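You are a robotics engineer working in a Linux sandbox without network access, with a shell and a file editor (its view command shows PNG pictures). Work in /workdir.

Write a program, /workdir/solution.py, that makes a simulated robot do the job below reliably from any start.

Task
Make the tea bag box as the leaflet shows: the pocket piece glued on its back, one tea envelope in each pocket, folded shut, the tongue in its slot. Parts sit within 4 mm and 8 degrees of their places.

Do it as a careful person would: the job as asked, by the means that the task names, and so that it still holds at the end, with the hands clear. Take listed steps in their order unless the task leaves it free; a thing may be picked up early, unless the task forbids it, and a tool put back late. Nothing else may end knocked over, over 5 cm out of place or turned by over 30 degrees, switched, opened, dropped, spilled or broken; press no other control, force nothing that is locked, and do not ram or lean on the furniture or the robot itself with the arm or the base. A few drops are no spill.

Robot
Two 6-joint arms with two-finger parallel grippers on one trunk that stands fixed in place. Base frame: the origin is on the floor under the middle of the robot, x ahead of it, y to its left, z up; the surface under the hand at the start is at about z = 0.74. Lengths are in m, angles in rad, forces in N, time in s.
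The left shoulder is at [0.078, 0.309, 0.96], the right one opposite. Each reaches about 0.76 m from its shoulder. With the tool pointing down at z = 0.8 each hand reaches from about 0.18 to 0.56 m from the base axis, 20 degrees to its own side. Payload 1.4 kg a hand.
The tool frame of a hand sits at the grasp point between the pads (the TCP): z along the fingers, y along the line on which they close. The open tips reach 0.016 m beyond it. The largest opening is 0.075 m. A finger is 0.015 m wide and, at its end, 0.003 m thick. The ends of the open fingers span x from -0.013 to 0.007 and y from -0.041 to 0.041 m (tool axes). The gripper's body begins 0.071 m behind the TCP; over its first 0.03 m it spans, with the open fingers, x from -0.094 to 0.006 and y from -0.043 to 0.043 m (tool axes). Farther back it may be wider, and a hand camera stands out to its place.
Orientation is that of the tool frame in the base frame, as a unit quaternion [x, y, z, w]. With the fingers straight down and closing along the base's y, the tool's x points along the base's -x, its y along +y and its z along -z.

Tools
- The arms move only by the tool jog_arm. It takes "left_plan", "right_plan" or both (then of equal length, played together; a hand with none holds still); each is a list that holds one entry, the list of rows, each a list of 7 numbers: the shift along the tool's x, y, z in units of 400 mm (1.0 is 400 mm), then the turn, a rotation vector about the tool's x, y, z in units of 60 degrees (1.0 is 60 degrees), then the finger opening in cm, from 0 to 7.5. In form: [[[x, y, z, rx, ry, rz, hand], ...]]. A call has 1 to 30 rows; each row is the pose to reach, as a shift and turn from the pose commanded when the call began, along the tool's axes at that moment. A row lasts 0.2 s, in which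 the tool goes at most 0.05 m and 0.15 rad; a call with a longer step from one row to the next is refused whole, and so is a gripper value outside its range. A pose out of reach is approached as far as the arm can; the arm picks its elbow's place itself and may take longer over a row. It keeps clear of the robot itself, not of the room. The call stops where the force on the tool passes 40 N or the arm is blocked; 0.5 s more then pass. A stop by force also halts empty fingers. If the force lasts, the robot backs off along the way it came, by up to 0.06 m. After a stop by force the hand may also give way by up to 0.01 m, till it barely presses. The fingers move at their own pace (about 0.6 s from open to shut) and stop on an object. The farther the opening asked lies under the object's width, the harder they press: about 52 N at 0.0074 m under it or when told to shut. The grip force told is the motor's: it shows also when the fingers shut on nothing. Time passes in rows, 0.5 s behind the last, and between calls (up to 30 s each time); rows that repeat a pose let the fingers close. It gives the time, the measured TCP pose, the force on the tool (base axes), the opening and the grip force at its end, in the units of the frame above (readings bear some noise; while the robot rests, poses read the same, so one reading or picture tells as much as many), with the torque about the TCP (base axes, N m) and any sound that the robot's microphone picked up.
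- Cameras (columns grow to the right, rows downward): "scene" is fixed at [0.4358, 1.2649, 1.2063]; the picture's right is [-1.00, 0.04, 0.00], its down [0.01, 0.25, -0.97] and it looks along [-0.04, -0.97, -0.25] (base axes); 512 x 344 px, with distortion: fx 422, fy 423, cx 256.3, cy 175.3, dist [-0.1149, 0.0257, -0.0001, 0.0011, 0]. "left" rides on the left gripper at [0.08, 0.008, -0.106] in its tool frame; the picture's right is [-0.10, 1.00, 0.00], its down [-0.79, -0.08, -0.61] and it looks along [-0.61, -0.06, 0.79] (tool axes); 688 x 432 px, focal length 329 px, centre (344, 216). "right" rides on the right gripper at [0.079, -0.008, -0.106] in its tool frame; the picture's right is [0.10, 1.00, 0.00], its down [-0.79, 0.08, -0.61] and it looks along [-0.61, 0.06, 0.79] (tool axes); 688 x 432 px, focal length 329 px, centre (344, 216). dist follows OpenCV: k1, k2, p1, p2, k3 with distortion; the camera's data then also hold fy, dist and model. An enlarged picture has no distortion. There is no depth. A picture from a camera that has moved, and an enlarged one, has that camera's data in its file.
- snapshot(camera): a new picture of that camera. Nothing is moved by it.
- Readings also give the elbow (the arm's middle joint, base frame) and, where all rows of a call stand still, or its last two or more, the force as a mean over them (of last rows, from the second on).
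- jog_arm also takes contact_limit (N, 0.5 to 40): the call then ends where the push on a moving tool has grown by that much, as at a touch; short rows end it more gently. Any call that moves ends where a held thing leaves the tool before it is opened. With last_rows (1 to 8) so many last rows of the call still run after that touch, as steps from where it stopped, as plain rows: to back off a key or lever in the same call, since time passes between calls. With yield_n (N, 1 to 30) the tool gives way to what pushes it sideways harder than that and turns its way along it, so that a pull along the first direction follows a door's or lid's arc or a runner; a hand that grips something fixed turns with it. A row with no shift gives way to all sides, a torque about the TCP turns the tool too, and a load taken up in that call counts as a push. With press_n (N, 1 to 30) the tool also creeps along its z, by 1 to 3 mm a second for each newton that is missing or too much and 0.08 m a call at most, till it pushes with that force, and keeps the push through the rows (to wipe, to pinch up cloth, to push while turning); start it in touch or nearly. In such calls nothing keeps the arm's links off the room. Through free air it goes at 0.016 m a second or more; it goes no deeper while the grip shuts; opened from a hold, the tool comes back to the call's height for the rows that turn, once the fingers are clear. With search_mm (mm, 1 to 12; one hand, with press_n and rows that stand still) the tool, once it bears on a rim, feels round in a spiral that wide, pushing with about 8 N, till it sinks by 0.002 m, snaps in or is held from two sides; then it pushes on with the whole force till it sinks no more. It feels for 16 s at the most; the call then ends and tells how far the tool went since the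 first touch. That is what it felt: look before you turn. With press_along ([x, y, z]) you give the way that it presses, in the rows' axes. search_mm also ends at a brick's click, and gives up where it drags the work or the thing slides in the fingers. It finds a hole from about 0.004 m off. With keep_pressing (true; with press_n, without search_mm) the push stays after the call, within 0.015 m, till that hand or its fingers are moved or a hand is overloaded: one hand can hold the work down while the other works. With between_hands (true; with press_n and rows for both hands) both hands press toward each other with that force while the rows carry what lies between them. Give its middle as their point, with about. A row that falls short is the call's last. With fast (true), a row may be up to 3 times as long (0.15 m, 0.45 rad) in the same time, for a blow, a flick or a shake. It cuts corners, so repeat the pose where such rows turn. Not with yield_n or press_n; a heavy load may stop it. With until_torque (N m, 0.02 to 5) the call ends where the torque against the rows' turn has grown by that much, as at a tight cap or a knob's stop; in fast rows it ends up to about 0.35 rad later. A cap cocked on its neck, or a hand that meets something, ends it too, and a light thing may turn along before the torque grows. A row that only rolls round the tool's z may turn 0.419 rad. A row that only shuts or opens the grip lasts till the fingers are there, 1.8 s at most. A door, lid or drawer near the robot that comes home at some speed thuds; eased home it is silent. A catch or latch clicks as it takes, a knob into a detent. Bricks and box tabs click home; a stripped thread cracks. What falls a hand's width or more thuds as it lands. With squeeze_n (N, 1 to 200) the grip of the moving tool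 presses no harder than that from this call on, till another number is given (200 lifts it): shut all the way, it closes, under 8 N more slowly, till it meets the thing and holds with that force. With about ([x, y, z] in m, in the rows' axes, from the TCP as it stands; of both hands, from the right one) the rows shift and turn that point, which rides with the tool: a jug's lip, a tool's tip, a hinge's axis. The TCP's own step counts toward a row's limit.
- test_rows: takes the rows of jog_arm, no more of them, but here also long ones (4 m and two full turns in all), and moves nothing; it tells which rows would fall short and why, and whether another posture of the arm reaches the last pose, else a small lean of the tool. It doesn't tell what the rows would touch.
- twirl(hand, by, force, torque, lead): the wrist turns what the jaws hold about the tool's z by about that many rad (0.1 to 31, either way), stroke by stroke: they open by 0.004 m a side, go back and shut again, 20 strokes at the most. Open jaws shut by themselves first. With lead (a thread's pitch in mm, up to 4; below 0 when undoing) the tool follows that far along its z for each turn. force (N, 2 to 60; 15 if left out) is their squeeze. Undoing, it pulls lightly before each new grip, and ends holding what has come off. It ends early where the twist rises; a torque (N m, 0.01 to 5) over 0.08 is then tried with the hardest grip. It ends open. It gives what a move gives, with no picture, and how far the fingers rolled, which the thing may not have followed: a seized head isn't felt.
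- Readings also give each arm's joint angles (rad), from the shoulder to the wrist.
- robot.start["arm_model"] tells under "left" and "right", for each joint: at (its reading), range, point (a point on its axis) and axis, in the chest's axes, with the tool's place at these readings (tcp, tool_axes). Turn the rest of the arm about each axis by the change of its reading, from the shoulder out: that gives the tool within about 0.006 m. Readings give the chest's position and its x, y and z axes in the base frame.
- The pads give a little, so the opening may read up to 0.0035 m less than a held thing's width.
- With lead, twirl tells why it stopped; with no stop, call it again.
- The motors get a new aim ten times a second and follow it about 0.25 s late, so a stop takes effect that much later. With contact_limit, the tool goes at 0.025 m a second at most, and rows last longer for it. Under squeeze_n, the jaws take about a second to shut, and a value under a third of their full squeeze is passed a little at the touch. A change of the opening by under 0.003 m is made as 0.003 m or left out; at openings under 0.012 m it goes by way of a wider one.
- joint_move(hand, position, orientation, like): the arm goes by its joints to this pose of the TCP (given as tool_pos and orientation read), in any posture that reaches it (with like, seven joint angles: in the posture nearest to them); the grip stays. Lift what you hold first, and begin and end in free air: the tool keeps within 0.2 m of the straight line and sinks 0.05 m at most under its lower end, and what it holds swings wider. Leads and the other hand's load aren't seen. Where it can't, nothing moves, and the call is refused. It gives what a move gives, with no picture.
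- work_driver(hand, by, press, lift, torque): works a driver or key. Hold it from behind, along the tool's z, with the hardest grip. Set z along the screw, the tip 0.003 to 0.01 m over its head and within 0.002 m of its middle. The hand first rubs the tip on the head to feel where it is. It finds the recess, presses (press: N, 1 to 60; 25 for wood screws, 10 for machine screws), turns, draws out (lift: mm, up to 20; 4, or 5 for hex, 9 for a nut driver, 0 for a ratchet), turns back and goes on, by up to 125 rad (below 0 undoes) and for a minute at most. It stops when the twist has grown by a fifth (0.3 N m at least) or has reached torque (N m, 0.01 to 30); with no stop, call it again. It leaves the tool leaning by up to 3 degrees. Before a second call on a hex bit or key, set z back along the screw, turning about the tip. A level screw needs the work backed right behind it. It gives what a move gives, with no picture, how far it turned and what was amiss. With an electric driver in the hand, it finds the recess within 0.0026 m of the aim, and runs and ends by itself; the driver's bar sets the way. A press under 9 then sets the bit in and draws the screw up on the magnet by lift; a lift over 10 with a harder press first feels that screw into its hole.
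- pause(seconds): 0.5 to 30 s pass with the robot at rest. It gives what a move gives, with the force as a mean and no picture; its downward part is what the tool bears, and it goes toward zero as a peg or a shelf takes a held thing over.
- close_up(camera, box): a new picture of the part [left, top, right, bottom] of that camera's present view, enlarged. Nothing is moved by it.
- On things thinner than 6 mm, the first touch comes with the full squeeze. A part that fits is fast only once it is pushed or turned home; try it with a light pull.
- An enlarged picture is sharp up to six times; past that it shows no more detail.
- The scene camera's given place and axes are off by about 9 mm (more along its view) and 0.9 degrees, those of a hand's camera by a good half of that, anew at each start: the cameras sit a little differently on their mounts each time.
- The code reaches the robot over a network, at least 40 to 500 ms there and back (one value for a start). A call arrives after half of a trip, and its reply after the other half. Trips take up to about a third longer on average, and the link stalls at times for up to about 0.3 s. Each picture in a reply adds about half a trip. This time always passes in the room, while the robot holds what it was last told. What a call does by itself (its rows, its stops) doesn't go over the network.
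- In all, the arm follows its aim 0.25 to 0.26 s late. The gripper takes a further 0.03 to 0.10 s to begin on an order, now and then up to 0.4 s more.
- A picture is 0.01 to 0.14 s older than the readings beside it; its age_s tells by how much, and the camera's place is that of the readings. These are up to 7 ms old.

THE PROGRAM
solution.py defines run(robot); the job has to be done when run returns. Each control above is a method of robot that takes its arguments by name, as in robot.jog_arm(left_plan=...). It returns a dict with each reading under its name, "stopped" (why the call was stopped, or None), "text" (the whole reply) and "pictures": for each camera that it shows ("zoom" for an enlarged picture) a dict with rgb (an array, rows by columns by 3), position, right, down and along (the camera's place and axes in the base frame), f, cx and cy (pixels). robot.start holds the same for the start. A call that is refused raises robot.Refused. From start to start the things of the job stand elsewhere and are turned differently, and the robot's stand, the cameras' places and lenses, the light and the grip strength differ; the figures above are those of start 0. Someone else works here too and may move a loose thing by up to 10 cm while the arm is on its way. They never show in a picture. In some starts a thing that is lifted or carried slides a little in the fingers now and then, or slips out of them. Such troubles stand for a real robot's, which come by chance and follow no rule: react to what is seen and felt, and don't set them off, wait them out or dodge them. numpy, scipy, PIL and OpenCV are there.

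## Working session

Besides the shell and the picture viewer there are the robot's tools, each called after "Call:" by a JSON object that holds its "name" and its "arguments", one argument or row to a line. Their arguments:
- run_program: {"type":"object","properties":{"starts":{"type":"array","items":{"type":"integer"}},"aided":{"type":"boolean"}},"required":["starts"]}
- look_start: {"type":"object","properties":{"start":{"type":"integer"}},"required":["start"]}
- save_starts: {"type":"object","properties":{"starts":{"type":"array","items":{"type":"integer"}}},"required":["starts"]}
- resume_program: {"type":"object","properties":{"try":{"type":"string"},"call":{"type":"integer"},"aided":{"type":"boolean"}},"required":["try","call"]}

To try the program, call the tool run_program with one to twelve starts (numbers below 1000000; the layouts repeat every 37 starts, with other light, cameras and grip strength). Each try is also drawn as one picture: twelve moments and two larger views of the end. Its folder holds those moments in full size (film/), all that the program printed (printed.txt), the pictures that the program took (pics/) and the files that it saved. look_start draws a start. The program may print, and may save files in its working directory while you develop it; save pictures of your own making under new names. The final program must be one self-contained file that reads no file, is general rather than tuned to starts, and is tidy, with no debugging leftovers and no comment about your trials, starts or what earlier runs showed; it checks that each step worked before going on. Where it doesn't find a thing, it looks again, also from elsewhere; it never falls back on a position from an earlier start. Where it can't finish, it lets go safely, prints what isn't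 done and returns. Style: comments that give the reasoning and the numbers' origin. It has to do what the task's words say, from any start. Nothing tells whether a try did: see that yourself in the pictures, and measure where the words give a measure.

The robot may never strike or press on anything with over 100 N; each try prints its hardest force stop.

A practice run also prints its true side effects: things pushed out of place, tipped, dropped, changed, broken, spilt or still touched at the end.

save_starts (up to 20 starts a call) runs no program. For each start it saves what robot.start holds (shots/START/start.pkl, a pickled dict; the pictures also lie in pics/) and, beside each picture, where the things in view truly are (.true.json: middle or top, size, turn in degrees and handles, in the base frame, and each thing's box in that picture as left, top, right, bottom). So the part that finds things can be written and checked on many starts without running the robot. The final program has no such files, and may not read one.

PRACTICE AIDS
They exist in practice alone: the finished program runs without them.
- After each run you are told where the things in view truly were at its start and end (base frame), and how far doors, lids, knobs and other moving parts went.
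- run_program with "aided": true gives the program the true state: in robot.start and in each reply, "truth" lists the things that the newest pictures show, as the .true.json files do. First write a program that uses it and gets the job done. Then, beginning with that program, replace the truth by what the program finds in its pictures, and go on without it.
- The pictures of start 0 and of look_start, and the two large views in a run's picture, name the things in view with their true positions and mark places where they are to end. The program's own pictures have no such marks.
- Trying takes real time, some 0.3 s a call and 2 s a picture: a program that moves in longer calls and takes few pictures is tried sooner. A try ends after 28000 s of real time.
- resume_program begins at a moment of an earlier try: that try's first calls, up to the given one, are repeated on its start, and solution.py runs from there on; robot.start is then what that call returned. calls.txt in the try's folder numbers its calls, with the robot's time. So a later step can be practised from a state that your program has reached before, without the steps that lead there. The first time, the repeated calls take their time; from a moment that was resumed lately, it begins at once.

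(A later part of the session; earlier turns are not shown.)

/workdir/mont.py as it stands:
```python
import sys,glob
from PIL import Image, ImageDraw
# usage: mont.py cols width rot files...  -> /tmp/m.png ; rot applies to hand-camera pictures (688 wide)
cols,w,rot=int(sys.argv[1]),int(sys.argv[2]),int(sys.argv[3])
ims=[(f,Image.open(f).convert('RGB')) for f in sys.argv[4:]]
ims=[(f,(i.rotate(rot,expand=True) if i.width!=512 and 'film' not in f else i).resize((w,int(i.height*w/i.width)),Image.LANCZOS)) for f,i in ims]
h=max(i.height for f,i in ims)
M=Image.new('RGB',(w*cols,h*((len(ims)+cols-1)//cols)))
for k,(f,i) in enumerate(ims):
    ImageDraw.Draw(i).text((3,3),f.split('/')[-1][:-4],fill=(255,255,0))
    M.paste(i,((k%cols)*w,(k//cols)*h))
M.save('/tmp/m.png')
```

View /tmp/m.png

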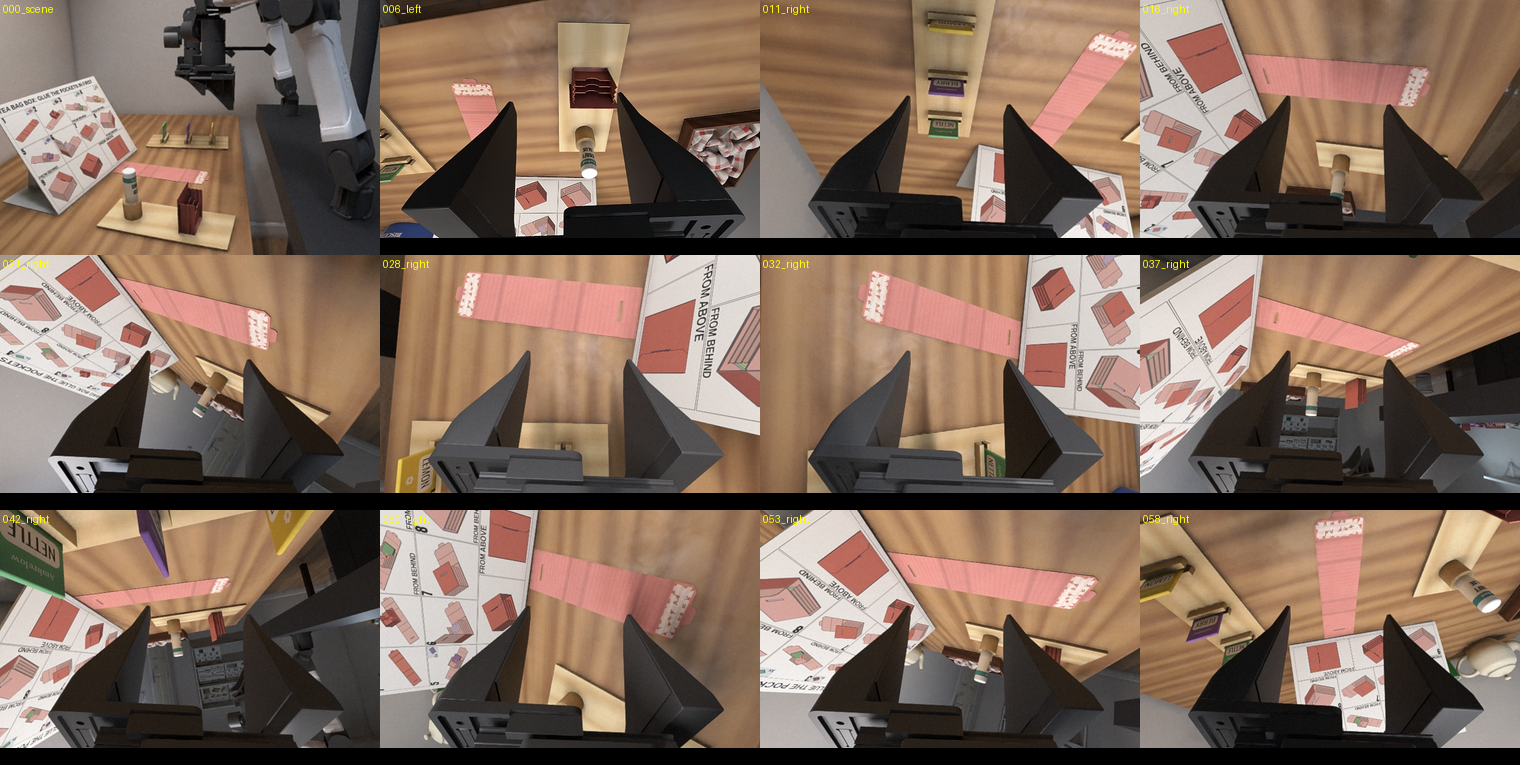

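```bash
cd /workdir && cat src/b_shapes.py | sed -n 1,122p; sed -n 95,260p src/c_eyes.py
```

```text
# ------------------------------------------------------------------------------------------------
# The things of the job. All sizes are in mm, measured on the parts with the hand cameras.
#
# The box's frame lies on the inside of the back panel, in its middle: u (x) runs along the blank
# toward the front panel, v (y) across it, w (z) up. The pocket piece has the same frame when it is
# in its place. An envelope's frame is in its middle, with x toward the edge that goes in first.
# ------------------------------------------------------------------------------------------------
TABLE = 0.74
CARD = 1.5
LEDGES = ((-7.5, 0.8), (-7.5, 10.1), (-1.5, 19.0))    # u where each pocket's floor begins, w of it
MOUTHS = (-7.5, -1.5, 4.7)                            # u where each pocket's roof begins
ROOFS = (9.7, 18.6, 27.4)                             # and its w
ORDER = ("green", "yellow", "purple")                 # the leaflet's steps 3 to 5, lowest pocket first


class Shape:
    """A thing as a set of flat faces; points are in metres."""

    def __init__(self, faces):
        self.points = np.concatenate(faces) * MM
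        self.faces = np.split(np.arange(len(self.points)), np.cumsum([len(f) for f in faces])[:-1])
        self.edges = np.concatenate([np.c_[f, np.roll(f, -1)] for f in self.faces])


def prism(outline, low, high):
    """The faces of a plane outline drawn up from one height to another."""
    a, b = (np.c_[outline, np.full(len(outline), h)] for h in (low, high))
    return [a, b] + [np.array([a[i - 1], a[i], b[i], b[i - 1]]) for i in range(len(a))]


def oblong(u0, u1, v):
    return np.array([(u0, -v), (u1, -v), (u1, v), (u0, v)], float)


def piece_faces():
    """A plate, two pleated side walls, the end wall and three dividers with stepped mouths."""
    faces = prism(oblong(-44.5, 44.5, 39), 0, 1.2)
    for ridge, groove in ((34.7, 31.6), (34.25, 30.85)):        # the walls' outside and inside
        pleats = [(ridge if i % 2 else groove, 1 + 4.35 * i) for i in range(9)]
        for side in (1, -1):
            for (v0, w0), (v1, w1) in zip(pleats, pleats[1:]):
                faces.append([(-29.9, side * v0, w0), (44.25, side * v0, w0), (44.25, side * v1, w1), (-29.9, side * v1, w1)])
    faces.append([(44.3, -32.8, 1), (44.3, 32.8, 1), (44.3, 32.8, 35.8), (44.3, -32.8, 35.8)])
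    return faces + [np.c_[oblong(u, 44, 32), np.full(4, w)] for u, w in zip(MOUTHS, ROOFS)]


def round_faces(profile, sides=20):
    """A turned body from its (radius, height) profile."""
    ring = np.array([(np.cos(a), np.sin(a)) for a in np.arange(sides) * 2 * np.pi / sides])
    rings = [np.c_[ring * r, np.full(sides, h)] for r, h in profile]
    return [rings[0], rings[-1]] + [np.array([a[i - 1], a[i], b[i], b[i - 1]])
                                    for a, b in zip(rings, rings[1:]) for i in range(sides)]


# The blank's creases: u of each and the way (+u or -u) in which its wing runs on.
BOTTOM, FRONT, TOP, FLAP, TONGUE = range(5)
CREASES = ((46, 1), (84, 1), (-46, -1), (-86, -1), (-116, -1))
FRONT_END, TONGUE_END = 173.5, -125
FLAT, SHUT = np.zeros(5), np.full(5, 90.0)
PANELS = (oblong(-46, 46, 40), oblong(46, 84, 40), oblong(84, FRONT_END, 40), oblong(-86, -46, 40),
          np.array([(-86, -40), (-86, 40), (-109, 40), (-116, 33), (-116, -33), (-109, -40)], float),
          np.array([(-116, -13.4), (-116, 13.4), (-121, 13.4), (-125, 9.2), (-125, -9.2), (-121, -13.4)]))


def panel_frames(angles):
    """For the back and the panel behind each crease: where a point of the flat blank goes to."""
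    frames = [Pose()]
    for k, ((u, way), angle) in enumerate(zip(CREASES, angles)):
        axis, R = vec(u, 0, -CARD / 2), about(Y, -way * angle)
        frames.append(frames[0 if k in (BOTTOM, TOP) else -1] @ Pose(axis - R @ axis, R))
    return frames


class Box(Shape):
    """The blank, with or without the pocket piece; folded() gives its points at some angles."""

    def __init__(self, with_piece):
        parts = [prism(panel, -CARD, 0) for panel in PANELS] + [piece_faces() if with_piece else []]
        super().__init__(sum(parts, []))
        self.panel = np.concatenate([np.full(sum(map(len, part)), k % len(PANELS)) for k, part in enumerate(parts)])

    def folded(self, angles):
        points = self.points.copy()
        for k, frame in enumerate(panel_frames(angles)):
            points[self.panel == k] = frame @ self.points[self.panel == k]
        return points


BLANK, BOX = Box(False), Box(True)
FACE = Shape([np.c_[panel, np.zeros(len(panel))] for panel in PANELS])     # the flat blank without its cut edges
PIECE, PLATE = Shape(piece_faces()), Shape(piece_faces()[:6])
# An envelope is 68 x 56 x 5 with rounded edges: two slabs stand for the rounding.
ENVELOPE = Shape(prism(oblong(-34, 34, 28), -1, 1) + prism(oblong(-33, 33, 27), -2.5, 2.5))
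RACKED = Shape(prism(oblong(-34, 16, 28), -1, 1) + prism(oblong(-33, 16, 27), -2.5, 2.5))   # above the rack's bars
# The shut front's marks, from the slot's middle: the slot and the white oval that is printed beyond it.
SLIT = Shape([np.c_[oblong(-2, 2, 15.5), np.zeros(4)]])
OVAL = Shape([[(36.6 + 21.2 * np.cos(a), 24.2 * np.sin(a), 0) for a in np.radians(range(0, 360, 10))]])
# The flap's white print, from the middle of the tongue's crease.
PRINT = Shape([[(-27, -37, 0), (-7, -37, 0), (-3, -33, 0), (-3, 33, 0), (-7, 37, 0), (-27, 37, 0)]])
BOARD = Shape(prism(oblong(-150, 150, 60), 0, 8))
# The bottle's frame is at its nozzle; the holder hides all under 30 mm.
HOLSTERED = Shape(round_faces([(15, 32), (15, 102), (13, 106), (9, 108)]))
BOTTLE = Shape(round_faces([(13, 30.5), (14.9, 32.5), (14.9, 102), (13, 106), (9, 108)]))
NOZZLE = Shape(round_faces([(0.8, 0), (3, 21.8), (8, 21.9), (8, 25)]))
BAND = Shape(round_faces([(14.9, 83.1), (14.9, 94)])[9:17])         # the green band's side toward -x
HOLE = Shape(round_faces([(9.3, 29.9), (9.3, 30)]))                 # the holder's, in the same frame


def finger_points(side, opening):
    """Corners of a finger in the tool's frame: a plate that thickens and widens away from its tip."""
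    return np.array([(x, side * (opening / MM / 2 + y), z) for x, z, thick in
                     ((7, 16, 3), (-13, 16, 3), (7, -24, 13), (7, -56, 24), (-94, -56, 24))
                     for y in (0, thick)]) * MM


HAND_BODY = np.array([(x, y, z) for x in (-94, 7) for y in (-50, 50) for z in (-63, -101)]) * MM
TIP = vec(-3, 0, 16)            # the middle of the fingers' ends,
TOE, HEEL = vec(7, 0, 16), vec(-13, 0, 16)      # their corner on the camera's side, and the other
# The corner of each fingertip that the hand's camera sees topmost, from the finger's inner face.
APEX = vec(5.0, 1.7, 16.0)
        them, the pixels and the outward normals."""
        ends = shape.edges[np.all((camera.inv() @ points)[shape.edges, 2] > 0.02, axis=1)]
        a, b = self.pixels(points, camera)[ends].transpose(1, 0, 2)
        length = np.linalg.norm(b - a, axis=1)
        counts = np.clip(np.round(length / 3), 0, 300).astype(int)
        which = np.repeat(np.arange(len(ends)), counts)
        share = (np.arange(len(which)) - np.repeat(np.cumsum(counts) - counts, counts) + 0.5) / counts[which]
        ends, normals = ends[which], (b - a)[which, ::-1] * (1, -1) / length[which, None]
        pixels = self.pixels(along(points, ends, share), camera)
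        keep = sample(self.hidden, pixels, 1) == 0
        ends, share, pixels, normals = ends[keep], share[keep], pixels[keep], normals[keep]
        # Drawn three times as large, the silhouette tells to half a pixel which edges bound it.
        drawn = self.silhouette(shape, points, camera, 3.0)
        left, right = (sample(drawn, (pixels + s * normals + 0.5) * 3 - 0.5, 1) for s in (0.5, -0.5))
        keep = np.nonzero(left != right)[0]
        keep = keep[np.unique(np.round(pixels[keep] / 2.5), axis=0, return_index=True)[1]]
        return ends[keep], share[keep], pixels[keep], normals[keep] * np.where(left[keep] > 0, -1, 1)[:, None]

    def edges(self, colour, pixels, normals, reach):
        """How far along each normal the colour falls off most steeply; nan where it doesn't."""
        steps = np.arange(-reach - 4, reach + 4.1, 0.5)
        line, rows = pixels[:, None] + steps[:, None] * normals[:, None], np.arange(len(pixels))
        linear = self.linear @ np.float32(TINTS[colour][0]) * np.exp(self.wood[2])
        fall, even = (-2 * gaussian_filter1d(map_coordinates(image, [line[..., 1], line[..., 0]], order=1, mode="nearest"),
                                             1.6, axis=1, order=1)
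                      for image in (linear if colour == "face" else np.minimum(self.tint(colour), 2.2), linear))
        fall[cv2.dilate(sample(self.hidden, line, 1), np.ones((1, 7), np.uint8)) > 0] = 0
        best = 8 + np.argmax((fall * (1 - 0.5 * (steps / (reach + 3)) ** 2))[:, 8:-8], axis=1)
        found = (fall[rows, best] > 0.15) & (fall[rows, best - 1] > 0) & (fall[rows, best + 1] > 0)
        # In the ratios a dark thing seems a pixel smaller all round; the linear colours put that right.
        best += np.argmax(even[rows[:, None], best[:, None] + np.arange(-3, 4)], axis=1) - 3
        a, b, c = (even[rows, best + k] for k in (-1, 0, 1))
        return np.where(found, steps[best] + np.clip(0.25 * (a - c) / np.minimum(a - 2 * b + c, -1e-9), -0.5, 0.5), np.nan)


def fingertips(views):
    """The pixels of the two fingers' apexes (left one first) in pictures taken with one opening. They
    are the topmost points of what is dark in nearly all of them, within 22 px of their given place."""
    red = np.percentile([view.rgb[..., 0] for view in views], 70, axis=0).astype(np.float32)
    red, tips = cv2.GaussianBlur(cv2.resize(red, None, fx=4, fy=4, interpolation=cv2.INTER_CUBIC), (0, 0), 2), []
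    for side in (-1, 1):
        guess = views[0].pixels(apex(side, views[0].opening), views[0].arm.given_mount)
        x0, y0 = np.round(4 * (guess - (34, 40))).astype(int)
        patch = red[y0:y0 + 4 * 86, x0:x0 + 4 * 68]
        dark, light = np.percentile(patch, 2), np.median(patch[:40])
        _, labels, stats, _ = cv2.connectedComponentsWithStats((patch < (dark + light) / 2).astype(np.uint8))
        rooted = [k for k in np.unique(labels[-1]) if k]
        if light < 1.5 * dark or not rooted:
            raise Trouble("the fingertips are not to be made out")
        rows, columns = np.nonzero(labels == max(rooted, key=lambda k: stats[k, cv2.CC_STAT_AREA]))
        top, middle = rows.min(), columns[rows < rows.min() + 6].mean()
        tips.append((np.array([x0 + middle, y0 + top - 0.5]) + 0.5) / 4 - 0.5)
    return np.array(tips)


def apex(side, opening):
    return APEX * (1, side, 1) + Y * side * opening / 2


def along(points, ends, share):
    return points[ends[:, 0]] * (1 - share[:, None]) + points[ends[:, 1]] * share[:, None]


def sample(image, pixels, outside):
    """The image at the nearest pixels."""
    x, y = np.round(pixels).astype(int).T
    inside = (x >= 0) & (y >= 0) & (x < image.shape[1]) & (y < image.shape[0])
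    values = np.where(inside, image[np.clip(y, 0, image.shape[0] - 1), np.clip(x, 0, image.shape[1] - 1)], outside)
    return np.ascontiguousarray(values.T.astype(image.dtype))


def fit(sights, spread, reaches, extra=None, x=None):
    """Fit parameters x (zero at first, with these standard deviations) to outlines in pictures.
    sights lists (view, shape, colour, place), where place(x) gives the shape's points and the
    camera. Edges are sought within each reach (px) in turn. extra(x) may add more residuals.
    Returns x and, for each sight, the share of its outline that has an edge within 1.5 px."""
    spread = np.asarray(spread, float)
    x = np.zeros(len(spread)) if x is None else x
    for reach in reaches:
        matches, totals = [], []
        for view, shape, colour, place in sights:
            ends, share, pixels, normals = view.outline(shape, *place(x))
            offset = view.edges(colour, pixels, normals, reach) if len(ends) else np.zeros(0)
            ok = np.isfinite(offset)
            matches.append((ends[ok], share[ok], pixels[ok] + normals[ok] * offset[ok, None], normals[ok]))
            totals.append(len(ends))

        def misses(x):
            result = []
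            for (view, _, _, place), (ends, share, found, normals) in zip(sights, matches):
                points, camera = place(x)
                result.append(np.sum((view.pixels(along(points, ends, share), camera) - found) * normals, 1))
            return result

        def residuals(x):
            return np.concatenate(misses(x) + [x / spread] + ([extra(x)] if extra else []))

        count, r = sum(len(m[0]) for m in matches), residuals(x)
        slopes = np.array([(residuals(x + step) - r) * 100 for step in np.diag(spread / 100)]).T
        # Least squares on the linear model, reweighted so that stray edges lose their say.
        change, weights = np.zeros(len(x)), np.ones(len(r))
        for scale in np.geomspace(reach, max(0.5, reach / 8), 6):
            weights[:count] = 1 / np.sqrt(1 + ((r + slopes @ change)[:count] / scale) ** 2) / max(1, reach / 4)
            change = np.linalg.lstsq(slopes * weights[:, None], -r * weights, rcond=None)[0]
        x = x + change * spread
    return x, np.array([np.sum(np.abs(m) < 1.5) / max(total, 25) for m, total in zip(misses(x), totals)])


FINE, ROUGH = (5, 3, 2), (18, 12, 8, 5, 3, 2)
# What is left open for a thing on the table: the arm's own error in height and tilt is small.
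ON_TABLE = (0.02, 0.02, 0.0008, 0.005, 0.005, 0.3)
UNMOVED = (0.002, 0.002, 0.0015, 0.005, 0.005, 0.03)
ROUGHLY_ON_TABLE = (0.03, 0.03, 0.004, 0.02, 0.02, 0.3)


def locate(views, shape, colour, pose, spread=ON_TABLE, reaches=ROUGH, points=None):
    """The pose of a rigid thing near the given one, and the share of its outline that fits."""
    points = shape.points if points is None else points
    sights = [(v, shape, colour, lambda x, camera=v.camera: (pose.nudged(x) @ points, camera)) for v in views]
    x, shares = fit(sights, spread, reaches)
    return pose.nudged(x), shares.max()


def locate_box(views, pose, angles, spread, slack, reaches=ROUGH):
    """The same for the box, with the angles of its creases, which may be off by about slack (degrees).
    The share is that of the last view."""
    sights = [(v, BOX, "card", lambda x, camera=v.camera: (pose.nudged(x) @ BOX.folded(angles + x[6:]), camera)) for v in views]
    x, shares = fit(sights, np.r_[spread, slack * np.ones(5)], reaches)
    return pose.nudged(x), angles + x[6:], shares[-1]


def locate_held(view, marks, held):
    """The same for a thing in the view's own hand, in the tool's frame; marks lists (shape, its points,
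    colour). Between the pads it can slide along x and z and turn about y: such changes are tried."""
    camera, best = view.arm.mount(), (0.0, held)
    for dx, dz, dr in [(0, 0, 0), (0, 0.012, 0), (0.012, 0, 0), (-0.012, 0, 0), (0, 0, 0.3), (0, 0, -0.3), (0, 0, 0.6), (0, 0, -0.6)]:
        start = Pose(TIP + (dx, 0, dz), turn(Y * dr)) @ Pose(-TIP) @ held
        sights = [(view, shape, colour, lambda x, points=points: (Pose().nudged(x) @ start @ points, camera))
                  for shape, points, colour in marks]
        x, shares = fit(sights, (0.005, 0.001, 0.005, 0.01, 0.1, 0.01), ROUGH)
        pose, score = Pose().nudged(x) @ start, shares.mean()
        if marks[0][0] is ENVELOPE:         # its label's edge can pass for its own: its colour must not run on
            drawn = cv2.dilate(view.silhouette(ENVELOPE, pose @ ENVELOPE.points, camera), np.ones((5, 5), np.uint8)) > 0
            labels = cv2.connectedComponents(view.mask(marks[0][2]))[1]
            blob = np.isin(labels, labels[drawn]) & (labels > 0)
            score -= 2 * np.sum(blob & ~drawn) / max(blob.sum(), 1)
        best = max(best, (score - 0.05 * (best[0] > 0), pose), key=lambda entry: entry[0])
        if best[0] > 0.75:
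            break
    return best[1], best[0]


def visible_edges(view, shape, points):
    """Samples of the shape's edges, every 4 px, that none of its own faces hide: the edges' ends and the share of the way."""
    counts = 1 + (np.linalg.norm(np.diff(view.pixels(points)[shape.edges], axis=1)[:, 0], axis=1) / 4).astype(int)
    ends, share = np.repeat(shape.edges, counts, 0), np.concatenate([(np.arange(n) + 0.5) / n for n in counts])
    eye, pixels = view.camera.p, view.pixels(along(points, ends, share))
    rays, seen = along(points, ends, share) - eye, sample(view.hidden, pixels, 1) == 0
    for corners in (points[face] - eye for face in shape.faces):
        normal = np.cross(corners[1] - corners[0], corners[2] - corners[0])
        through = np.abs(np.sign(rays @ np.cross(corners, np.roll(corners, -1, 0)).T).sum(1)) == len(corners)
        seen &= ~through | (corners[0] @ normal / (rays @ normal) > 0.9985)      # 0.5 mm at a camera's distance
    keep = np.nonzero(seen)[0][np.unique(np.round(pixels[seen] / 2), axis=0, return_index=True)[1]]
    return ends[keep], share[keep]
```

View /workdir/runs/123_start20/pics/028_right.png

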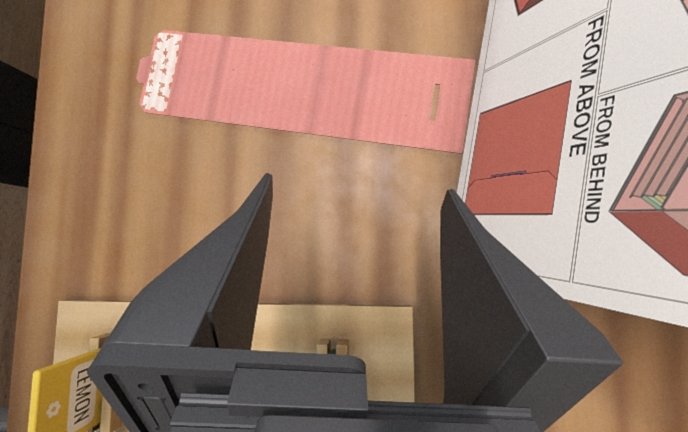

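```bash
cd /workdir && cat src/g_handle.py; cat dev0.py; ls runs/123_start26/pics/*.png | xargs -n1 basename | sed -n 28,75p | tr '\n' ' '; echo; ls runs/123_start24/pics/*.png | xargs -n1 basename | tail -32 | tr '\n' ' '
```

```text
# ------------------------------------------------------------------------------------------------
# Taking, carrying and laying down. A grip is the tool's pose in the thing's frame.
# ------------------------------------------------------------------------------------------------
# For each thing: its parts with their colours, the limit on the squeeze (N; light, since card buckles), its width and
# how far under that the fingers are told to shut (mm). The limit is passed at the touch, at times by enough to crack
# the pockets, which bear some 17 N: so the opening is itself only as narrow as the squeeze needs, at 7 N a mm.
HANDLING = {"piece": ([(PIECE, "card")], 7, 68.9, 0.8), "box": ([(BOX, "card")], 7, 68.9, 0.8),
            "bottle": ([(BOTTLE, "pale"), (NOZZLE, "green"), (BAND, "green")], 28, 30, 5.9),
            **{colour: ([(ENVELOPE, colour)], 5, 56.4, 2.2) for colour in ORDER}}
SUPPORTS = ("glue board", "holder", "rack", "bars -90", "bars 0", "bars 90")        # what things stand on or in


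def grip_at(part, point, yaw, pitch):
    """The pose with these angles at which a part of the tool (TOE, say) is at a point."""
    R = pointing(yaw, pitch)
    return Pose(point - R @ part, R)


def back(distance):
    return Pose(Z * -distance)


def hinged(point, degrees):
    """A turn about the y axis through a point; positive takes what lies beyond it in +x down."""
    R = about(Y, degrees)
    return Pose(point - R @ point, R)


def dotted(points):
    """Points all over the block round a thing, for telling whether it is clear of other things."""
    low, high = points.min(0), points.max(0)
    axes = [np.linspace(a, b, int((b - a) / 0.03) + 2) for a, b in zip(low, high)]
    return np.stack(np.meshgrid(*axes), -1).reshape(-1, 3)


class Hands(Bench):
    def __init__(self, robot):
        super().__init__(robot)
        self.held = {}      # the name of each thing in a hand: (the hand, its pose in the tool's frame)
        self.pictured = {}  # and the picture in which that was measured
        self.taken_from = None      # where the last of them lay

    def clear_of(self, points, without):
        """How far points are from all other things, and from the table's near and right-hand edges."""
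        inside = points[:, :2] - (self.edge, self.room.blocks["rack"][0].p[1] - 0.3)
        return min(inside.min(), self.room.gap(np.c_[points, np.zeros(len(points))], ("table", *without)))

    def grip_ease(self, arm, name, pose, grip):
        tool, near = pose @ grip, () if pose.R[2, 2] > 0.7 and name != "bottle" else SUPPORTS
        return self.room.ease(arm, [tool, tool @ back(0.06), tool.shifted(Z * 0.04)], (name, "table", *near), 0.075)

    def approach(self, arm, name, grips, gap):
        """Bring the open hand up to a thing, looking on the way, since it may have been moved. The hand
        stops short by gap of the first of the grips that is within easy reach. Returns that grip."""
        arm.opening = 7.5
        for _ in range(4):
            grip = first_good(grips, lambda g: self.grip_ease(arm, name, self.where[name], g), f"take the {name}")
            self.room.travel(arm, self.where[name] @ grip @ back(0.06))
            if self.sight(self.look(arm), name) < 0.01:
                break
        else:
            raise Trouble(f"the {name} does not keep its place")
        for _ in range(4):
            arm.creep(self.where[name] @ grip @ back(gap), step=0.02)
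            arm.settle()
            if self.sight(self.look(arm), name) > 0.015:
                raise Trouble(f"the {name} has been moved")
            miss = arm.pose.inv() @ self.where[name] @ grip @ back(gap)
            if abs(miss.p[1]) < 0.001 and np.linalg.norm(miss.p) < 0.003:
                break
        return grip

    def lies_flat(self, name):
        return self.where[name].R[2, 2] > 0.7

    def take(self, arm, name, grips):
        """Take a thing by one of these grips and lift it clear."""
        if name in ORDER and self.lies_flat(name):
            # It is only 5 mm thick, so the open fingers feel for the table on either side of it.
            grip = self.approach(arm, name, grips, 0.02)
            arm.creep((self.where[name] @ grip).shifted(Z * 0.004), step=0.008)
            arm.settle()
            if not arm.press(2, 0.012):
                raise Trouble("the fingers have not met the table")
            note("  table at", (arm.pose @ TOE)[2] / MM, arm.force)  # DEV
            arm.go(arm.goal.shifted(Z * -0.001))
        else:
            grip = self.approach(arm, name, grips, 0.035)
            arm.creep(self.where[name] @ grip, step=0.011)
        self.close_on(arm, name)
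        arm.go(arm.goal.shifted(Z * 0.03), step=0.009)

    def close_on(self, arm, name):
        """The fingers end up to 1 mm from the opening asked, and make no small steps: if they have stopped short, they
        have to open and shut again. If they feel nothing well inside the width, the card has given, by 2.4 mm (measured)."""
        _, squeeze, width, under = HANDLING[name]
        given, short = 0, 0
        while given < 5 and short < 14:
            arm.fingers((width - given - under - np.clip(0.1 * (short - 2), 0, 0.2)) / 10, squeeze_n=squeeze)
            note("  shut on", name, given, arm.width, arm.squeeze, arm.force)  # DEV
            if arm.squeeze > (0.75 * squeeze if short < 2 else 3):
                break
            given, short = (given + 2.4, 0) if arm.squeeze < 1 and arm.width / MM < width - given - 0.55 else (given, short + 1)
            arm.fingers(7.5)
        if not arm.gripping or not -4 < arm.width / MM - width + given < 3:
            raise Trouble(f"the fingers have missed the {name}")
        held, self.taken_from = arm.pose.inv() @ self.where[name], self.where[name]
        self.held[name] = (arm.hand, held.shifted(-Y * held.p[1]))      # the fingers have centred it
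        self.put(name, None)
        self.pictured.pop(name, None)
        arm.load = held @ dotted(self.whole(name))

    def marks(self, name):
        return [(shape, BOX.folded(self.angles) if shape is BOX else shape.points, colour) for shape, colour in HANDLING[name][0]]

    def whole(self, name):
        return np.concatenate([points for _, points, _ in self.marks(name)])

    def has_slid(self, name, view):
        """Whether a held thing sits otherwise than when it was last measured."""
        hand, held = self.held[name]
        arm, (shape, points, _) = self.arms[hand], self.marks(name)[0]
        if not arm.gripping:
            raise Trouble(f"the {name} has slipped out")
        return name not in self.pictured or not unmoved(self.pictured[name], view, view.silhouette(shape, held @ points, arm.mount()))

    def check_held(self, name, view=None):
        """Measure how a thing sits in the fingers now. Returns how far it has slid."""
        hand, before = self.held[name]
        arm, points = self.arms[hand], self.whole(name)
        view = view or self.look(arm)
        if not self.has_slid(name, view):
            return 0.0
        held, share = locate_held(view, self.marks(name), before)
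        note("  held", name, share, held, held.minus(before)[:3] / MM, np.degrees(held.minus(before)[3:]))  # DEV
        if share < 0.4:
            raise Trouble(f"the {name} is not to be made out in the hand")
        self.held[name], self.pictured[name], arm.load = (hand, held), view, held @ dotted(points)
        return np.linalg.norm(held @ points - before @ points, axis=1).max()

    def past(self, view, name):
        """A picture with a held thing left out."""
        for shape, points, _ in self.marks(name):
            view = view.without(shape, self.held[name][1] @ points, view.arm.mount())
        return view

    def look_past(self, name, other):
        """One picture for both a held thing and what it is brought to. Returns how far either was off."""
        view = self.look(self.arms[self.held[name][0]])
        slid = self.check_held(name, view)
        return max(slid, self.sight(self.past(view, name), other))

    def tool_for(self, name, pose):
        """The tool's pose that puts the held thing at a pose."""
        return pose @ self.held[name][1].inv()

    def let_go(self, name, pose, rise=0.06):
        """Open, note the thing at this pose and draw the hand back along its fingers."""
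        arm = self.arms[self.held.pop(name)[0]]
        arm.fingers(7.5)
        arm.load = np.zeros((0, 3))
        self.put(name, pose)
        for away in (arm.goal @ back(rise), arm.goal.shifted(Z * rise), arm.goal @ back(rise / 2)):
            if arm.room(away) > 0:
                arm.go(away, step=0.012)
                break

    def lay_down(self, name, aim, taker, next_grips, any_grips):
        """Lay a held thing on its back, on a free spot near aim where the taker can take it again by one of
        next_grips, or else by one of any_grips. If it was taken upright, the wrist can seldom turn the whole
        right angle, so the thing is set aslant on its lower edge and pressed flat, turning between the pads."""
        hand, held = self.held[name]
        arm, points = self.arms[hand], self.whole(name)
        edge, footprint = np.array([points[:, 0].max(), 0, points[:, 2].min()]), dotted(points)
        pads = TIP - Z * 0.009

        def way(flat, tilt):
            """The tool keeps its angle while the pads go down in an arc; they stop above the table."""
            start = self.tool_for(name, flat @ hinged(edge, tilt))
            arc = [start.shifted(self.tool_for(name, flat @ hinged(edge, t)) @ pads - start @ pads)
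                   for t in np.linspace(tilt, 0, 4)]
            return [p.shifted(Z * max(0, TABLE + 0.002 - (p @ np.array([TOE, HEEL]))[:, 2].min())) for p in arc]

        def ease(option):
            flat, tilt, clear = option
            poses = way(flat, tilt)
            least = min(clear / 0.012, self.room.ease(
                arm, [poses[-1], poses[0], poses[0].shifted(Z * 0.03), poses[-1] @ back(0.05)], ("table",), 0.075))
            return least if least < 0.15 else max(worth * min(1, least, max(self.grip_ease(taker, name, flat, grip) for grip in grips))
                                                  for worth, grips in ((1, next_grips), (0.3, any_grips)))

        spots = [Pose((x, y, TABLE - edge[2]), about(Z, yaw)) for x, y, yaw in
                 np.random.default_rng(0).uniform((0.22, aim[1] - 0.35, -180), (0.5, aim[1] + 0.3, 180), (7000, 3))]
        spots = [(p, self.clear_of(p @ footprint, ())) for p in spots]
        options = sorted(((p, tilt, clear) for p, clear in spots if clear > 0.005 for tilt in (5, 10, 25, 40, 50, 58, 66)),
                         key=lambda o: np.linalg.norm(o[0].p[:2] - aim) + 0.003 * o[1])
        load, arm.load = arm.load, np.zeros((0, 3))
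        try:
            flat, tilt, _ = first_good(options, ease, f"lay the {name} down")
        finally:
            arm.load = load
        note("  lay", flat, tilt)  # DEV
        self.room.travel(arm, way(flat, tilt)[0].shifted(Z * 0.03))
        self.check_held(name)
        arm.go(*way(flat, tilt), step=0.006)
        self.let_go(name, flat)
        self.sight(self.look(arm), name)

    def lay_ready(self, name, aim, taker, next_grips, standing_grips, lying_grips):
        """See to it that a thing lies where the taker can take it by one of next_grips."""
        def ease(arm, grips):
            return max(self.grip_ease(arm, name, self.where[name], grip) for grip in grips)

        for least in (0.3, 0.15):
            if name not in self.held:
                if self.lies_flat(name) and ease(taker, next_grips) > least:
                    return
                grips = lying_grips if self.lies_flat(name) else standing_grips
                arm = taker if ease(taker, grips) > 0.15 else self.room.other(taker)
                self.park(self.room.other(arm))
                self.take(arm, name, grips)
            arm = self.arms[self.held[name][0]]
            self.lay_down(name, aim, taker, next_grips, lying_grips)
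            if arm is not taker:
                self.park(arm)
# offline helpers
import pickle,json,glob,sys,os
OFFLINE=1
for f in sorted(glob.glob('/workdir/src/[a-y]_*.py')): exec(compile(open(f).read(),f,'exec'),globals())
_cwd=os.getcwd(); os.chdir('/tmp'); exec(open('/workdir/devkit.py').read()); os.chdir(_cwd)
def note(*a): print(*[(' '.join(str(x).split()) if isinstance(x,np.ndarray) else round(float(x),4) if isinstance(x,(float,np.floating)) else x) for x in a])
class Fake:
    def __init__(s,st): s.start=st
def truth(s):
    T={}
    for f in glob.glob(f'/workdir/shots/{s}/pics/*.true.json'):
        d=json.load(open(f)); d=d['things'] if isinstance(d,dict) else d
        for t in d: T[t['name']+str(np.round(t['centre'][0],2)) if 'envelope' in t['name'] else t['name']]=t
    return T
def pic(f):
    c=json.load(open(f[:-4]+'.json')); c['rgb']=cv2.imread(f)[...,::-1].copy(); return c
def rundir(r): return sorted(glob.glob(f'/workdir/runs/{r}*'),key=len)[0]
def views(r,only=None):
    "call number -> View, with the arm as it was then"
    d=rundir(r); lg=pickle.load(open(d+'/log.pkl','rb')); out={}
    files=sorted((f for f in glob.glob(d+'/pics/*.png') if f.endswith(('left.png','right.png','zoom.png')) and '/000_' not in f),key=lambda f:int(os.path.basename(f).split('_')[0]))
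    poss=np.array([json.load(open(f[:-4]+'.json'))['position'] for f in files]); k=0; last=None
    for v in lg['views']:
        d=np.linalg.norm(poss-v['pos'],axis=1); d[:k]+=1e-6; k=int(np.argmin(d)); f=files[k]; k+=1
        def make(v=v,f=f,whole=None):
            a=Arm.__new__(Arm); a.chain=Chain(lg['model'],v['hand']); vars(a).update(dec(v["arm"])); w=View(a,pic(f),whole); w.truth=v['truth']; w.file=f; return w
        if not v.get('zoom'): last=make
        if only and v['n'] not in only: continue
        out[v['n']]=make(whole=last() if v.get('zoom') else None)
    return out
def job_at(r,tag): return restore(globals().get('Job',Bench),None,pickle.load(open(rundir(r)+f'/ck_{tag}.pkl','rb')))
def draw(view,shape,points,img=None,col=(0,255,255)):
    img=view.rgb.copy() if img is None else img
    for p in view.outline(shape,points,view.camera)[2]: cv2.circle(img,tuple(np.round(p).astype(int)),0,col,-1)
    return img
def show(imgs,cols=2,scale=1):
    imgs=[cv2.resize(i,None,fx=scale,fy=scale,interpolation=cv2.INTER_AREA if scale<1 else cv2.INTER_CUBIC) for i in imgs]
    while len(imgs)%cols: imgs.append(imgs[0]*0)
    cv2.imwrite('/tmp/m.png',np.vstack([np.hstack(imgs[i:i+cols]) for i in range(0,len(imgs),cols)])[...,::-1])
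def fake(s):
    "a job whose things are where they truly are at start s"
    st=pickle.load(open(f'/workdir/shots/{s}/start.pkl','rb')); T=truth(s); job=Job(Fake(st))
    def P(t,z,R=np.eye(3),d=0): return Pose((*t['centre'][:2],z),about(Z,t['yaw']+d)@R)
    job.put('box',P(T['tea bag box'],.7415,d=-90))
    g=T['glue board']; G=P(g,.74,d=90); r=T['sachet board']; K=P(r,.74,d=90)
    job.put('piece',G@Pose(vec(-57.6+18,0,52.5),about(Z,180)@UPRIGHT)); job.put('bottle',Pose(G@vec(85,0,20)))
    for n,u in(('green',90),('purple',0),('yellow',-90)): job.put(n,K@Pose(vec(u,0,42),about(Z,180)@UPRIGHT))
    job.note_boards(); job.edge=(G.p[0]+K.p[0])/2-.205; return job
118_left.png 122_left.png 126_left.png 131_left.png 134_left.png 138_right.png 142_right.png 145_right.png 149_right.png 152_right.png 158_left.png 168_left.png 258_left.png 267_left.png 272_left.png 280_left.png 289_left.png 357_left.png 365_left.png 375_left.png 383_left.png 445_left.png 452_left.png 463_left.png 471_left.png 524_left.png 530_left.png 534_left.png 540_left.png 549_left.png 
591_right.png 602_right.png 608_right.png 611_right.png 621_right.png 630_right.png 644_right.png 653_right.png 661_right.png 668_right.png 682_right.png 688_right.png 698_right.png 703_right.png 714_right.png 719_right.png 723_right.png 734_right.png 744_right.png 753_right.png 769_right.png 774_right.png 783_right.png 798_right.png 805_right.png 811_right.png 856_right.png 866_right.png 870_left.png 879_left.png 887_left.png 897_left.png 
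```

```bash
cd /workdir && python3 mont.py 4 380 0 runs/123_start26/pics/{158_left,168_left,267_left,280_left}.png runs/123_start24/pics/{783_right,798_right,805_right,811_right,856_right,866_right,870_left,879_left}.png; sed -n 160,255p runs/123_start26/calls.txt | awk '{printf "%s:%s:%s ",$1,$2,substr($4,1,3)}'; echo; sed -n 785,850p runs/123_start24/calls.txt | awk '{printf "%s:%s:%s ",$1,$2,substr($4,1,3)}'; ls runs/123_start24/film
```

```text
160:254.7:jog 161:256.1:jog 162:257.3:jog 163:258.5:jog 164:259.7:jog 165:261.0:jog 166:262.2:jog 167:263.4:jog 168:264.6:jog 169:265.8:jog 170:267.2:jog 171:268.6:jog 172:270.0:jog 173:271.3:jog 174:272.5:jog 175:273.7:jog 176:274.9:jog 177:276.1:jog 178:277.3:jog 179:278.6:jog 180:279.8:jog 181:281.4:jog 182:282.6:jog 183:284.0:jog 184:285.2:jog 185:286.8:jog 186:288.3:jog 187:289.9:jog 188:291.3:jog 189:292.7:jog 190:294.1:jog 191:295.7:jog 192:297.1:jog 193:298.6:jog 194:300.0:jog 195:301.4:jog 196:302.8:jog 197:304.4:jog 198:305.8:jog 199:307.2:jog 200:308.6:jog 201:310.2:jog 202:311.6:jog 203:313.1:jog 204:314.3:jog 205:315.9:jog 206:317.3:jog 207:318.7:jog 208:320.2:jog 209:321.6:jog 210:323.0:jog 211:324.3:pau 212:325.5:jog 213:327.5:jog 214:328.8:pau 215:330.1:pau 216:331.4:jog 217:334.0:jog 218:335.1:jog 219:336.2:jog 220:338.4:jog 221:339.7:pau 222:340.1:sna 223:343.8:jog 224:344.9:jog 225:346.0:jog 226:348.5:jog 227:349.9:pau 228:351.2:pau 229:352.5:pau 230:352.8:sna 231:354.2:jog 232:355.4:jog 233:356.7:pau 234:358.0:pau 235:358.3:sna 236:359.6:jog 237:360.6:jog 238:361.7:jog 239:362.7:jog 240:363.7:jog 241:364.7:jog 242:366.0:pau 243:366.3:sna 244:367.6:jog 245:368.6:jog 246:369.6:jog 247:370.6:jog 248:371.7:jog 249:372.7:jog 250:374.0:pau 251:374.3:sna 252:375.7:jog 253:377.0:jog 254:378.2:jog 255:379.4:jog 
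785:1065.0:jog 786:1066.8:jog 787:1068.0:jog 788:1069.2:jog 789:1070.4:jog 790:1071.6:jog 791:1072.8:jog 792:1074.0:jog 793:1075.2:jog 794:1076.5:jog 795:1078.2:jog 796:1079.5:jog 797:1081.1:jog 798:1086.0:jog 799:1087.3:pau 800:1087.6:sna 801:1089.2:jog 802:1090.7:jog 803:1094.9:jog 804:1097.7:pau 805:1101.9:jog 806:1103.3:jog 807:1105.4:jog 808:1106.7:pau 809:1107.0:sna 810:1121.2:jog 811:1125.1:jog 812:1126.4:pau 813:1126.7:sna 814:1128.2:jog 815:1129.4:jog 816:1130.4:jog 817:1131.4:jog 818:1132.4:jog 819:1133.4:jog 820:1134.4:jog 821:1135.7:pau 822:1136.0:sna 823:1137.6:jog 824:1138.6:jog 825:1139.6:jog 826:1140.7:jog 827:1141.7:jog 828:1142.7:jog 829:1143.9:pau 830:1144.2:sna 831:1145.8:jog 832:1147.0:jog 833:1148.2:jog 834:1149.4:jog 835:1150.8:jog 836:1152.1:jog 837:1153.5:jog 838:1155.9:jog 839:1157.1:pau 840:1157.5:sna 841:1158.9:pau 842:1160.1:jog 843:1162.1:jog 844:1163.4:pau 845:1164.7:pau 846:1165.9:jog 847:1169.8:jog 848:1170.8:jog 849:1171.8:jog 850:1173.1:pau 00_0s.png
01_42s.png
02_86s.png
03_140s.png
04_207s.png
05_291s.png
06_402s.png
07_561s.png
08_727s.png
09_897s.png
10_1047s.png
11_1204s.png
```

View /tmp/m.png

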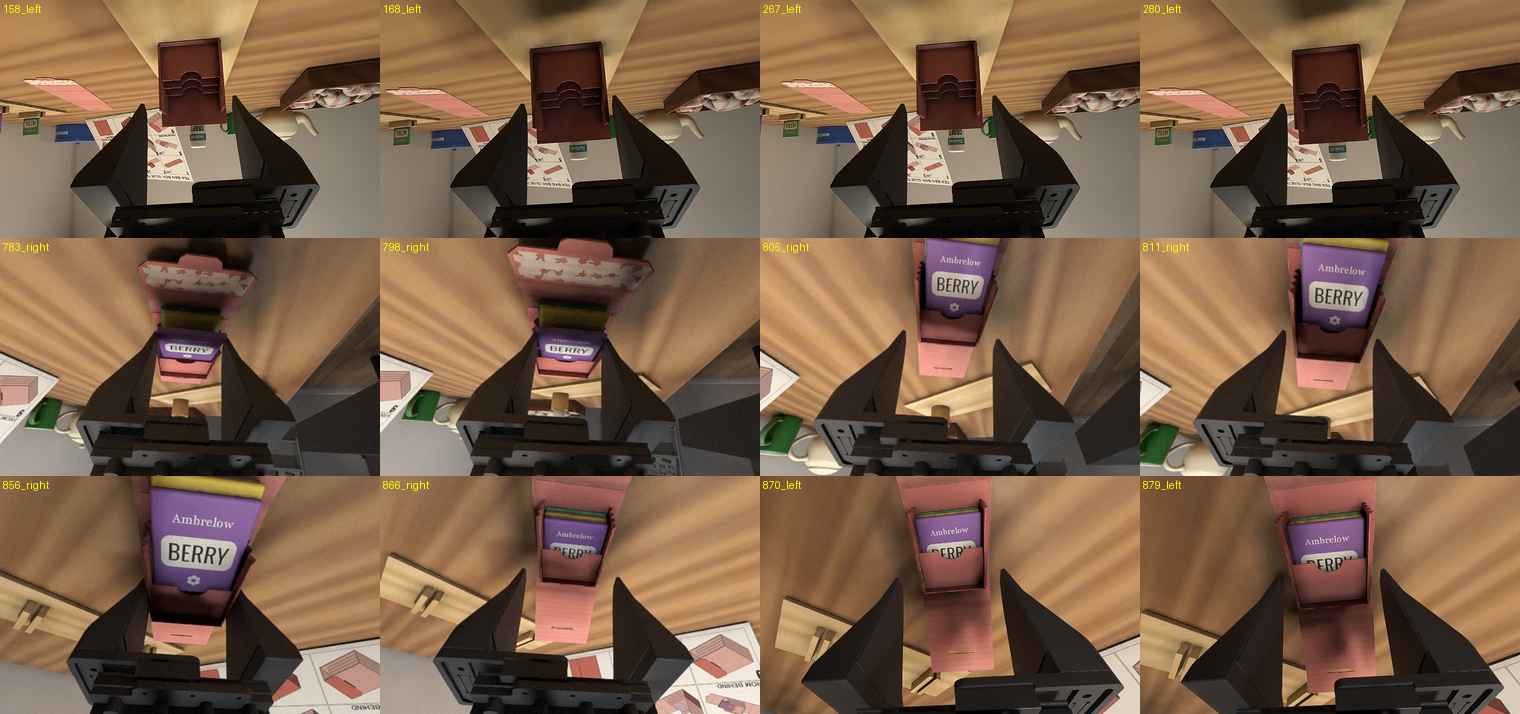

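```bash
cd /workdir; for r in runs/118_start* runs/115_start*; do echo -n "$(basename $r): "; grep "shut on \(piece\|box\)" $r/out.txt | awk '{printf "%s/%s/%.1f/%s ", substr($5,1,1),$6,$7*1000,$8}'; echo; done
```

```text
118_start72: p/0/67.7/9.2 p/0/67.7/10.0 b/0/68.4/4.2 b/0/69.3/0.0 b/0/67.9/9.2 b/0/67.7/9.8 b/0/67.9/8.7 
118_start73: p/0/67.5/8.0 p/0/67.5/8.6 b/0/67.5/8.0 b/0/67.8/8.3 
118_start83: p/0/67.8/9.1 p/0/67.8/9.1 b/0/68.5/3.3 b/0/68.5/4.4 b/0/69.2/0.1 b/0/67.8/8.8 b/0/67.8/9.3 
118_start84: p/0/67.3/12.5 p/0/67.7/8.5 b/0/68.4/3.3 b/0/67.7/8.8 b/0/67.7/9.1 
118_start87: p/0/67.9/8.6 p/0/67.7/9.3 b/0/67.5/10.0 b/0/68.2/3.9 b/0/67.7/9.5 b/0/68.2/4.4 b/0/67.7/9.3 b/0/67.7/8.8 b/0/68.2/4.1 b/0/67.7/9.1 b/0/67.5/9.7 b/0/67.5/10.3 b/0/69.1/0.0 b/0/67.5/10.0 
118_start89: p/0/69.2/0.1 p/0/67.8/8.8 p/0/67.6/9.5 b/0/67.6/8.4 b/0/68.4/3.4 b/0/67.8/9.3 b/0/67.6/9.4 
118_start90: p/0/67.7/9.0 p/0/67.7/8.7 b/0/68.7/3.5 b/0/68.3/4.8 b/0/67.7/9.5 b/0/67.7/8.6 
118_start91: p/0/67.6/8.8 p/0/67.6/9.5 b/0/68.2/3.8 b/0/67.6/9.1 b/0/68.2/4.1 b/0/67.6/9.7 
118_start92: p/0/69.1/0.1 p/0/67.7/9.1 p/0/67.7/9.7 b/0/67.7/9.0 b/0/68.4/4.3 b/0/67.7/9.4 b/0/67.7/9.9 b/0/68.4/4.0 b/0/67.7/9.6 
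118_start93: p/0/69.7/0.1 p/0/67.3/9.3 p/0/68.3/3.5 p/0/67.7/9.0 b/0/68.3/4.0 b/0/67.7/8.9 b/0/67.7/8.7 
115_start72: p/0.0677/9400.0/[-1.8 p/0.0679/9400.0/[1.6 b/0.0684/3700.0/[-0.9 b/0.0693/100.0/[0. b/0.0679/8800.0/[-1.5 b/0.0682/4800.0/[ b/0.0679/8900.0/[-0.1 b/0.0679/8300.0/[-0.1 b/0.0677/10000.0/[ b/0.0684/3600.0/[ b/0.0677/9100.0/[-0.7 b/0.0684/3700.0/[-0.5 b/0.0679/9100.0/[-0.5 
115_start74: p/0.0676/8900.0/[-0.3 p/0.0683/3500.0/[0.2 p/0.0692/0.0/[0. p/0.0676/8500.0/[-0.1 b/0.0679/9200.0/[1.9 b/0.0683/3700.0/[ b/0.0681/0.0/[-1.8 b/0.0681/100.0/[-0.5 b/0.0681/100.0/[-0.4 b/0.0681/100.0/[0.3 b/0.0681/100.0/[ b/0.0681/0.0/[-1. b/0.0681/0.0/[ b/0.0681/0.0/[-0.4 b/0.0681/0.0/[0.5 b/0.069/0.0/[0.1 b/0.069/0.0/[0.3 b/0.0681/100.0/[-0.4 b/0.069/0.0/[ b/0.0697/200.0/[0. b/0.0676/100.0/[ b/0.0685/0.0/[-0.8 b/0.0685/0.0/[-0.9 b/0.069/2000.0/[ b/0.069/100.0/[-0.7 b/0.069/0.0/[0.3 b/0.069/0.0/[-0.5 b/0.0681/0.0/[-0.2 b/0.0681/0.0/[ b/0.0681/100.0/[-0.6 b/0.0692/0.0/[-0.6 b/0.0692/100.0/[0.5 b/0.069/0.0/[-0.7 b/0.069/100.0/[ b/0.069/100.0/[ b/0.0692/0.0/[-0.6 b/0.0695/0.0/[-0.5 b/0.069/100.0/[-0.8 b/0.069/100.0/[ b/0.069/0.0/[ b/0.0681/0.0/[-0.3 b/0.069/200.0/[-1.1 b/0.069/100.0/[ b/0.069/100.0/[ b/0.0681/0.0/[-0.8 b/0.0692/0.0/[ b/0.069/200.0/[0.3 b/0.069/0.0/[ b/0.0683/300.0/[-1.7 b/0.0692/0.0/[-0.8 
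115_start79: p/0.0678/8200.0/[-0.9 p/0.0675/9200.0/[ b/0.0675/8600.0/[ b/0.0675/9200.0/[-0.8 
115_start82: p/0.0692/0.0/[-0.5 p/0.0676/8000.0/[ p/0.069/100.0/[ p/0.0692/0.0/[ p/0.0676/8000.0/[-0.1 b/0.0676/8000.0/[-1.9 b/0.0697/0.0/[-0.2 b/0.0683/3300.0/[ b/0.0676/8100.0/[ b/0.0692/100.0/[-1.5 b/0.0676/7500.0/[-0.5 
115_start83: p/0.0686/100.0/[ p/0.0687/100.0/[-0.1 p/0.0678/100.0/[ p/0.0678/0.0/[ p/0.0687/100.0/[-0.8 p/0.0685/0.0/[0.5 p/0.0685/0.0/[-0.2 p/0.0675/0.0/[ p/0.0675/100.0/[ p/0.0687/0.0/[-1.5 p/0.0687/100.0/[0.6 p/0.0678/0.0/[ p/0.0678/0.0/[-0.8 p/0.0678/100.0/[-0.6 p/0.0678/0.0/[-0.1 p/0.0678/200.0/[-0.9 p/0.0687/100.0/[ p/0.0678/0.0/[ p/0.0678/100.0/[-0.3 p/0.0678/100.0/[-1.4 p/0.0678/100.0/[ p/0.0678/0.0/[ p/0.0678/0.0/[ p/0.0678/100.0/[0.7 p/0.0678/0.0/[-0.1 p/0.0678/100.0/[0.3 p/0.0678/0.0/[-0.7 p/0.0678/0.0/[-1.2 p/0.0687/0.0/[-0.5 p/0.0678/0.0/[0.1 p/0.0678/100.0/[-0.1 p/0.0678/100.0/[ p/0.0678/100.0/[ p/0.0678/100.0/[ p/0.0678/100.0/[-0.3 p/0.0678/100.0/[-0.1 
115_start84: p/0.0677/8700.0/[-1.7 p/0.0677/9000.0/[-0.1 p/0.0677/8400.0/[0.2 p/0.0684/4000.0/[1.5 p/0.0677/8500.0/[-0.2 p/0.0684/3900.0/[ p/0.0677/8800.0/[ p/0.0677/8400.0/[-0.8 
115_start85: p/0.0677/8200.0/[1.6 p/0.0677/8800.0/[-0.6 b/0.0684/3400.0/[-0.9 b/0.0677/8600.0/[0.1 b/0.0677/8400.0/[-1.1 b/0.0684/3500.0/[ b/0.0677/8200.0/[-1.3 
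115_start86: p/0.0675/8100.0/[-0.5 p/0.0675/8900.0/[ b/0.0683/4100.0/[ b/0.0675/8500.0/[-0.4 b/0.0675/9400.0/[-0.5 b/0.0675/7700.0/[-0.3 
115_start87: p/0.0677/9800.0/[ 
115_start88: p/0.0676/8700.0/[ p/0.0675/8800.0/[ b/0.0675/9700.0/[0.4 b/0.0676/8400.0/[0.4 
```

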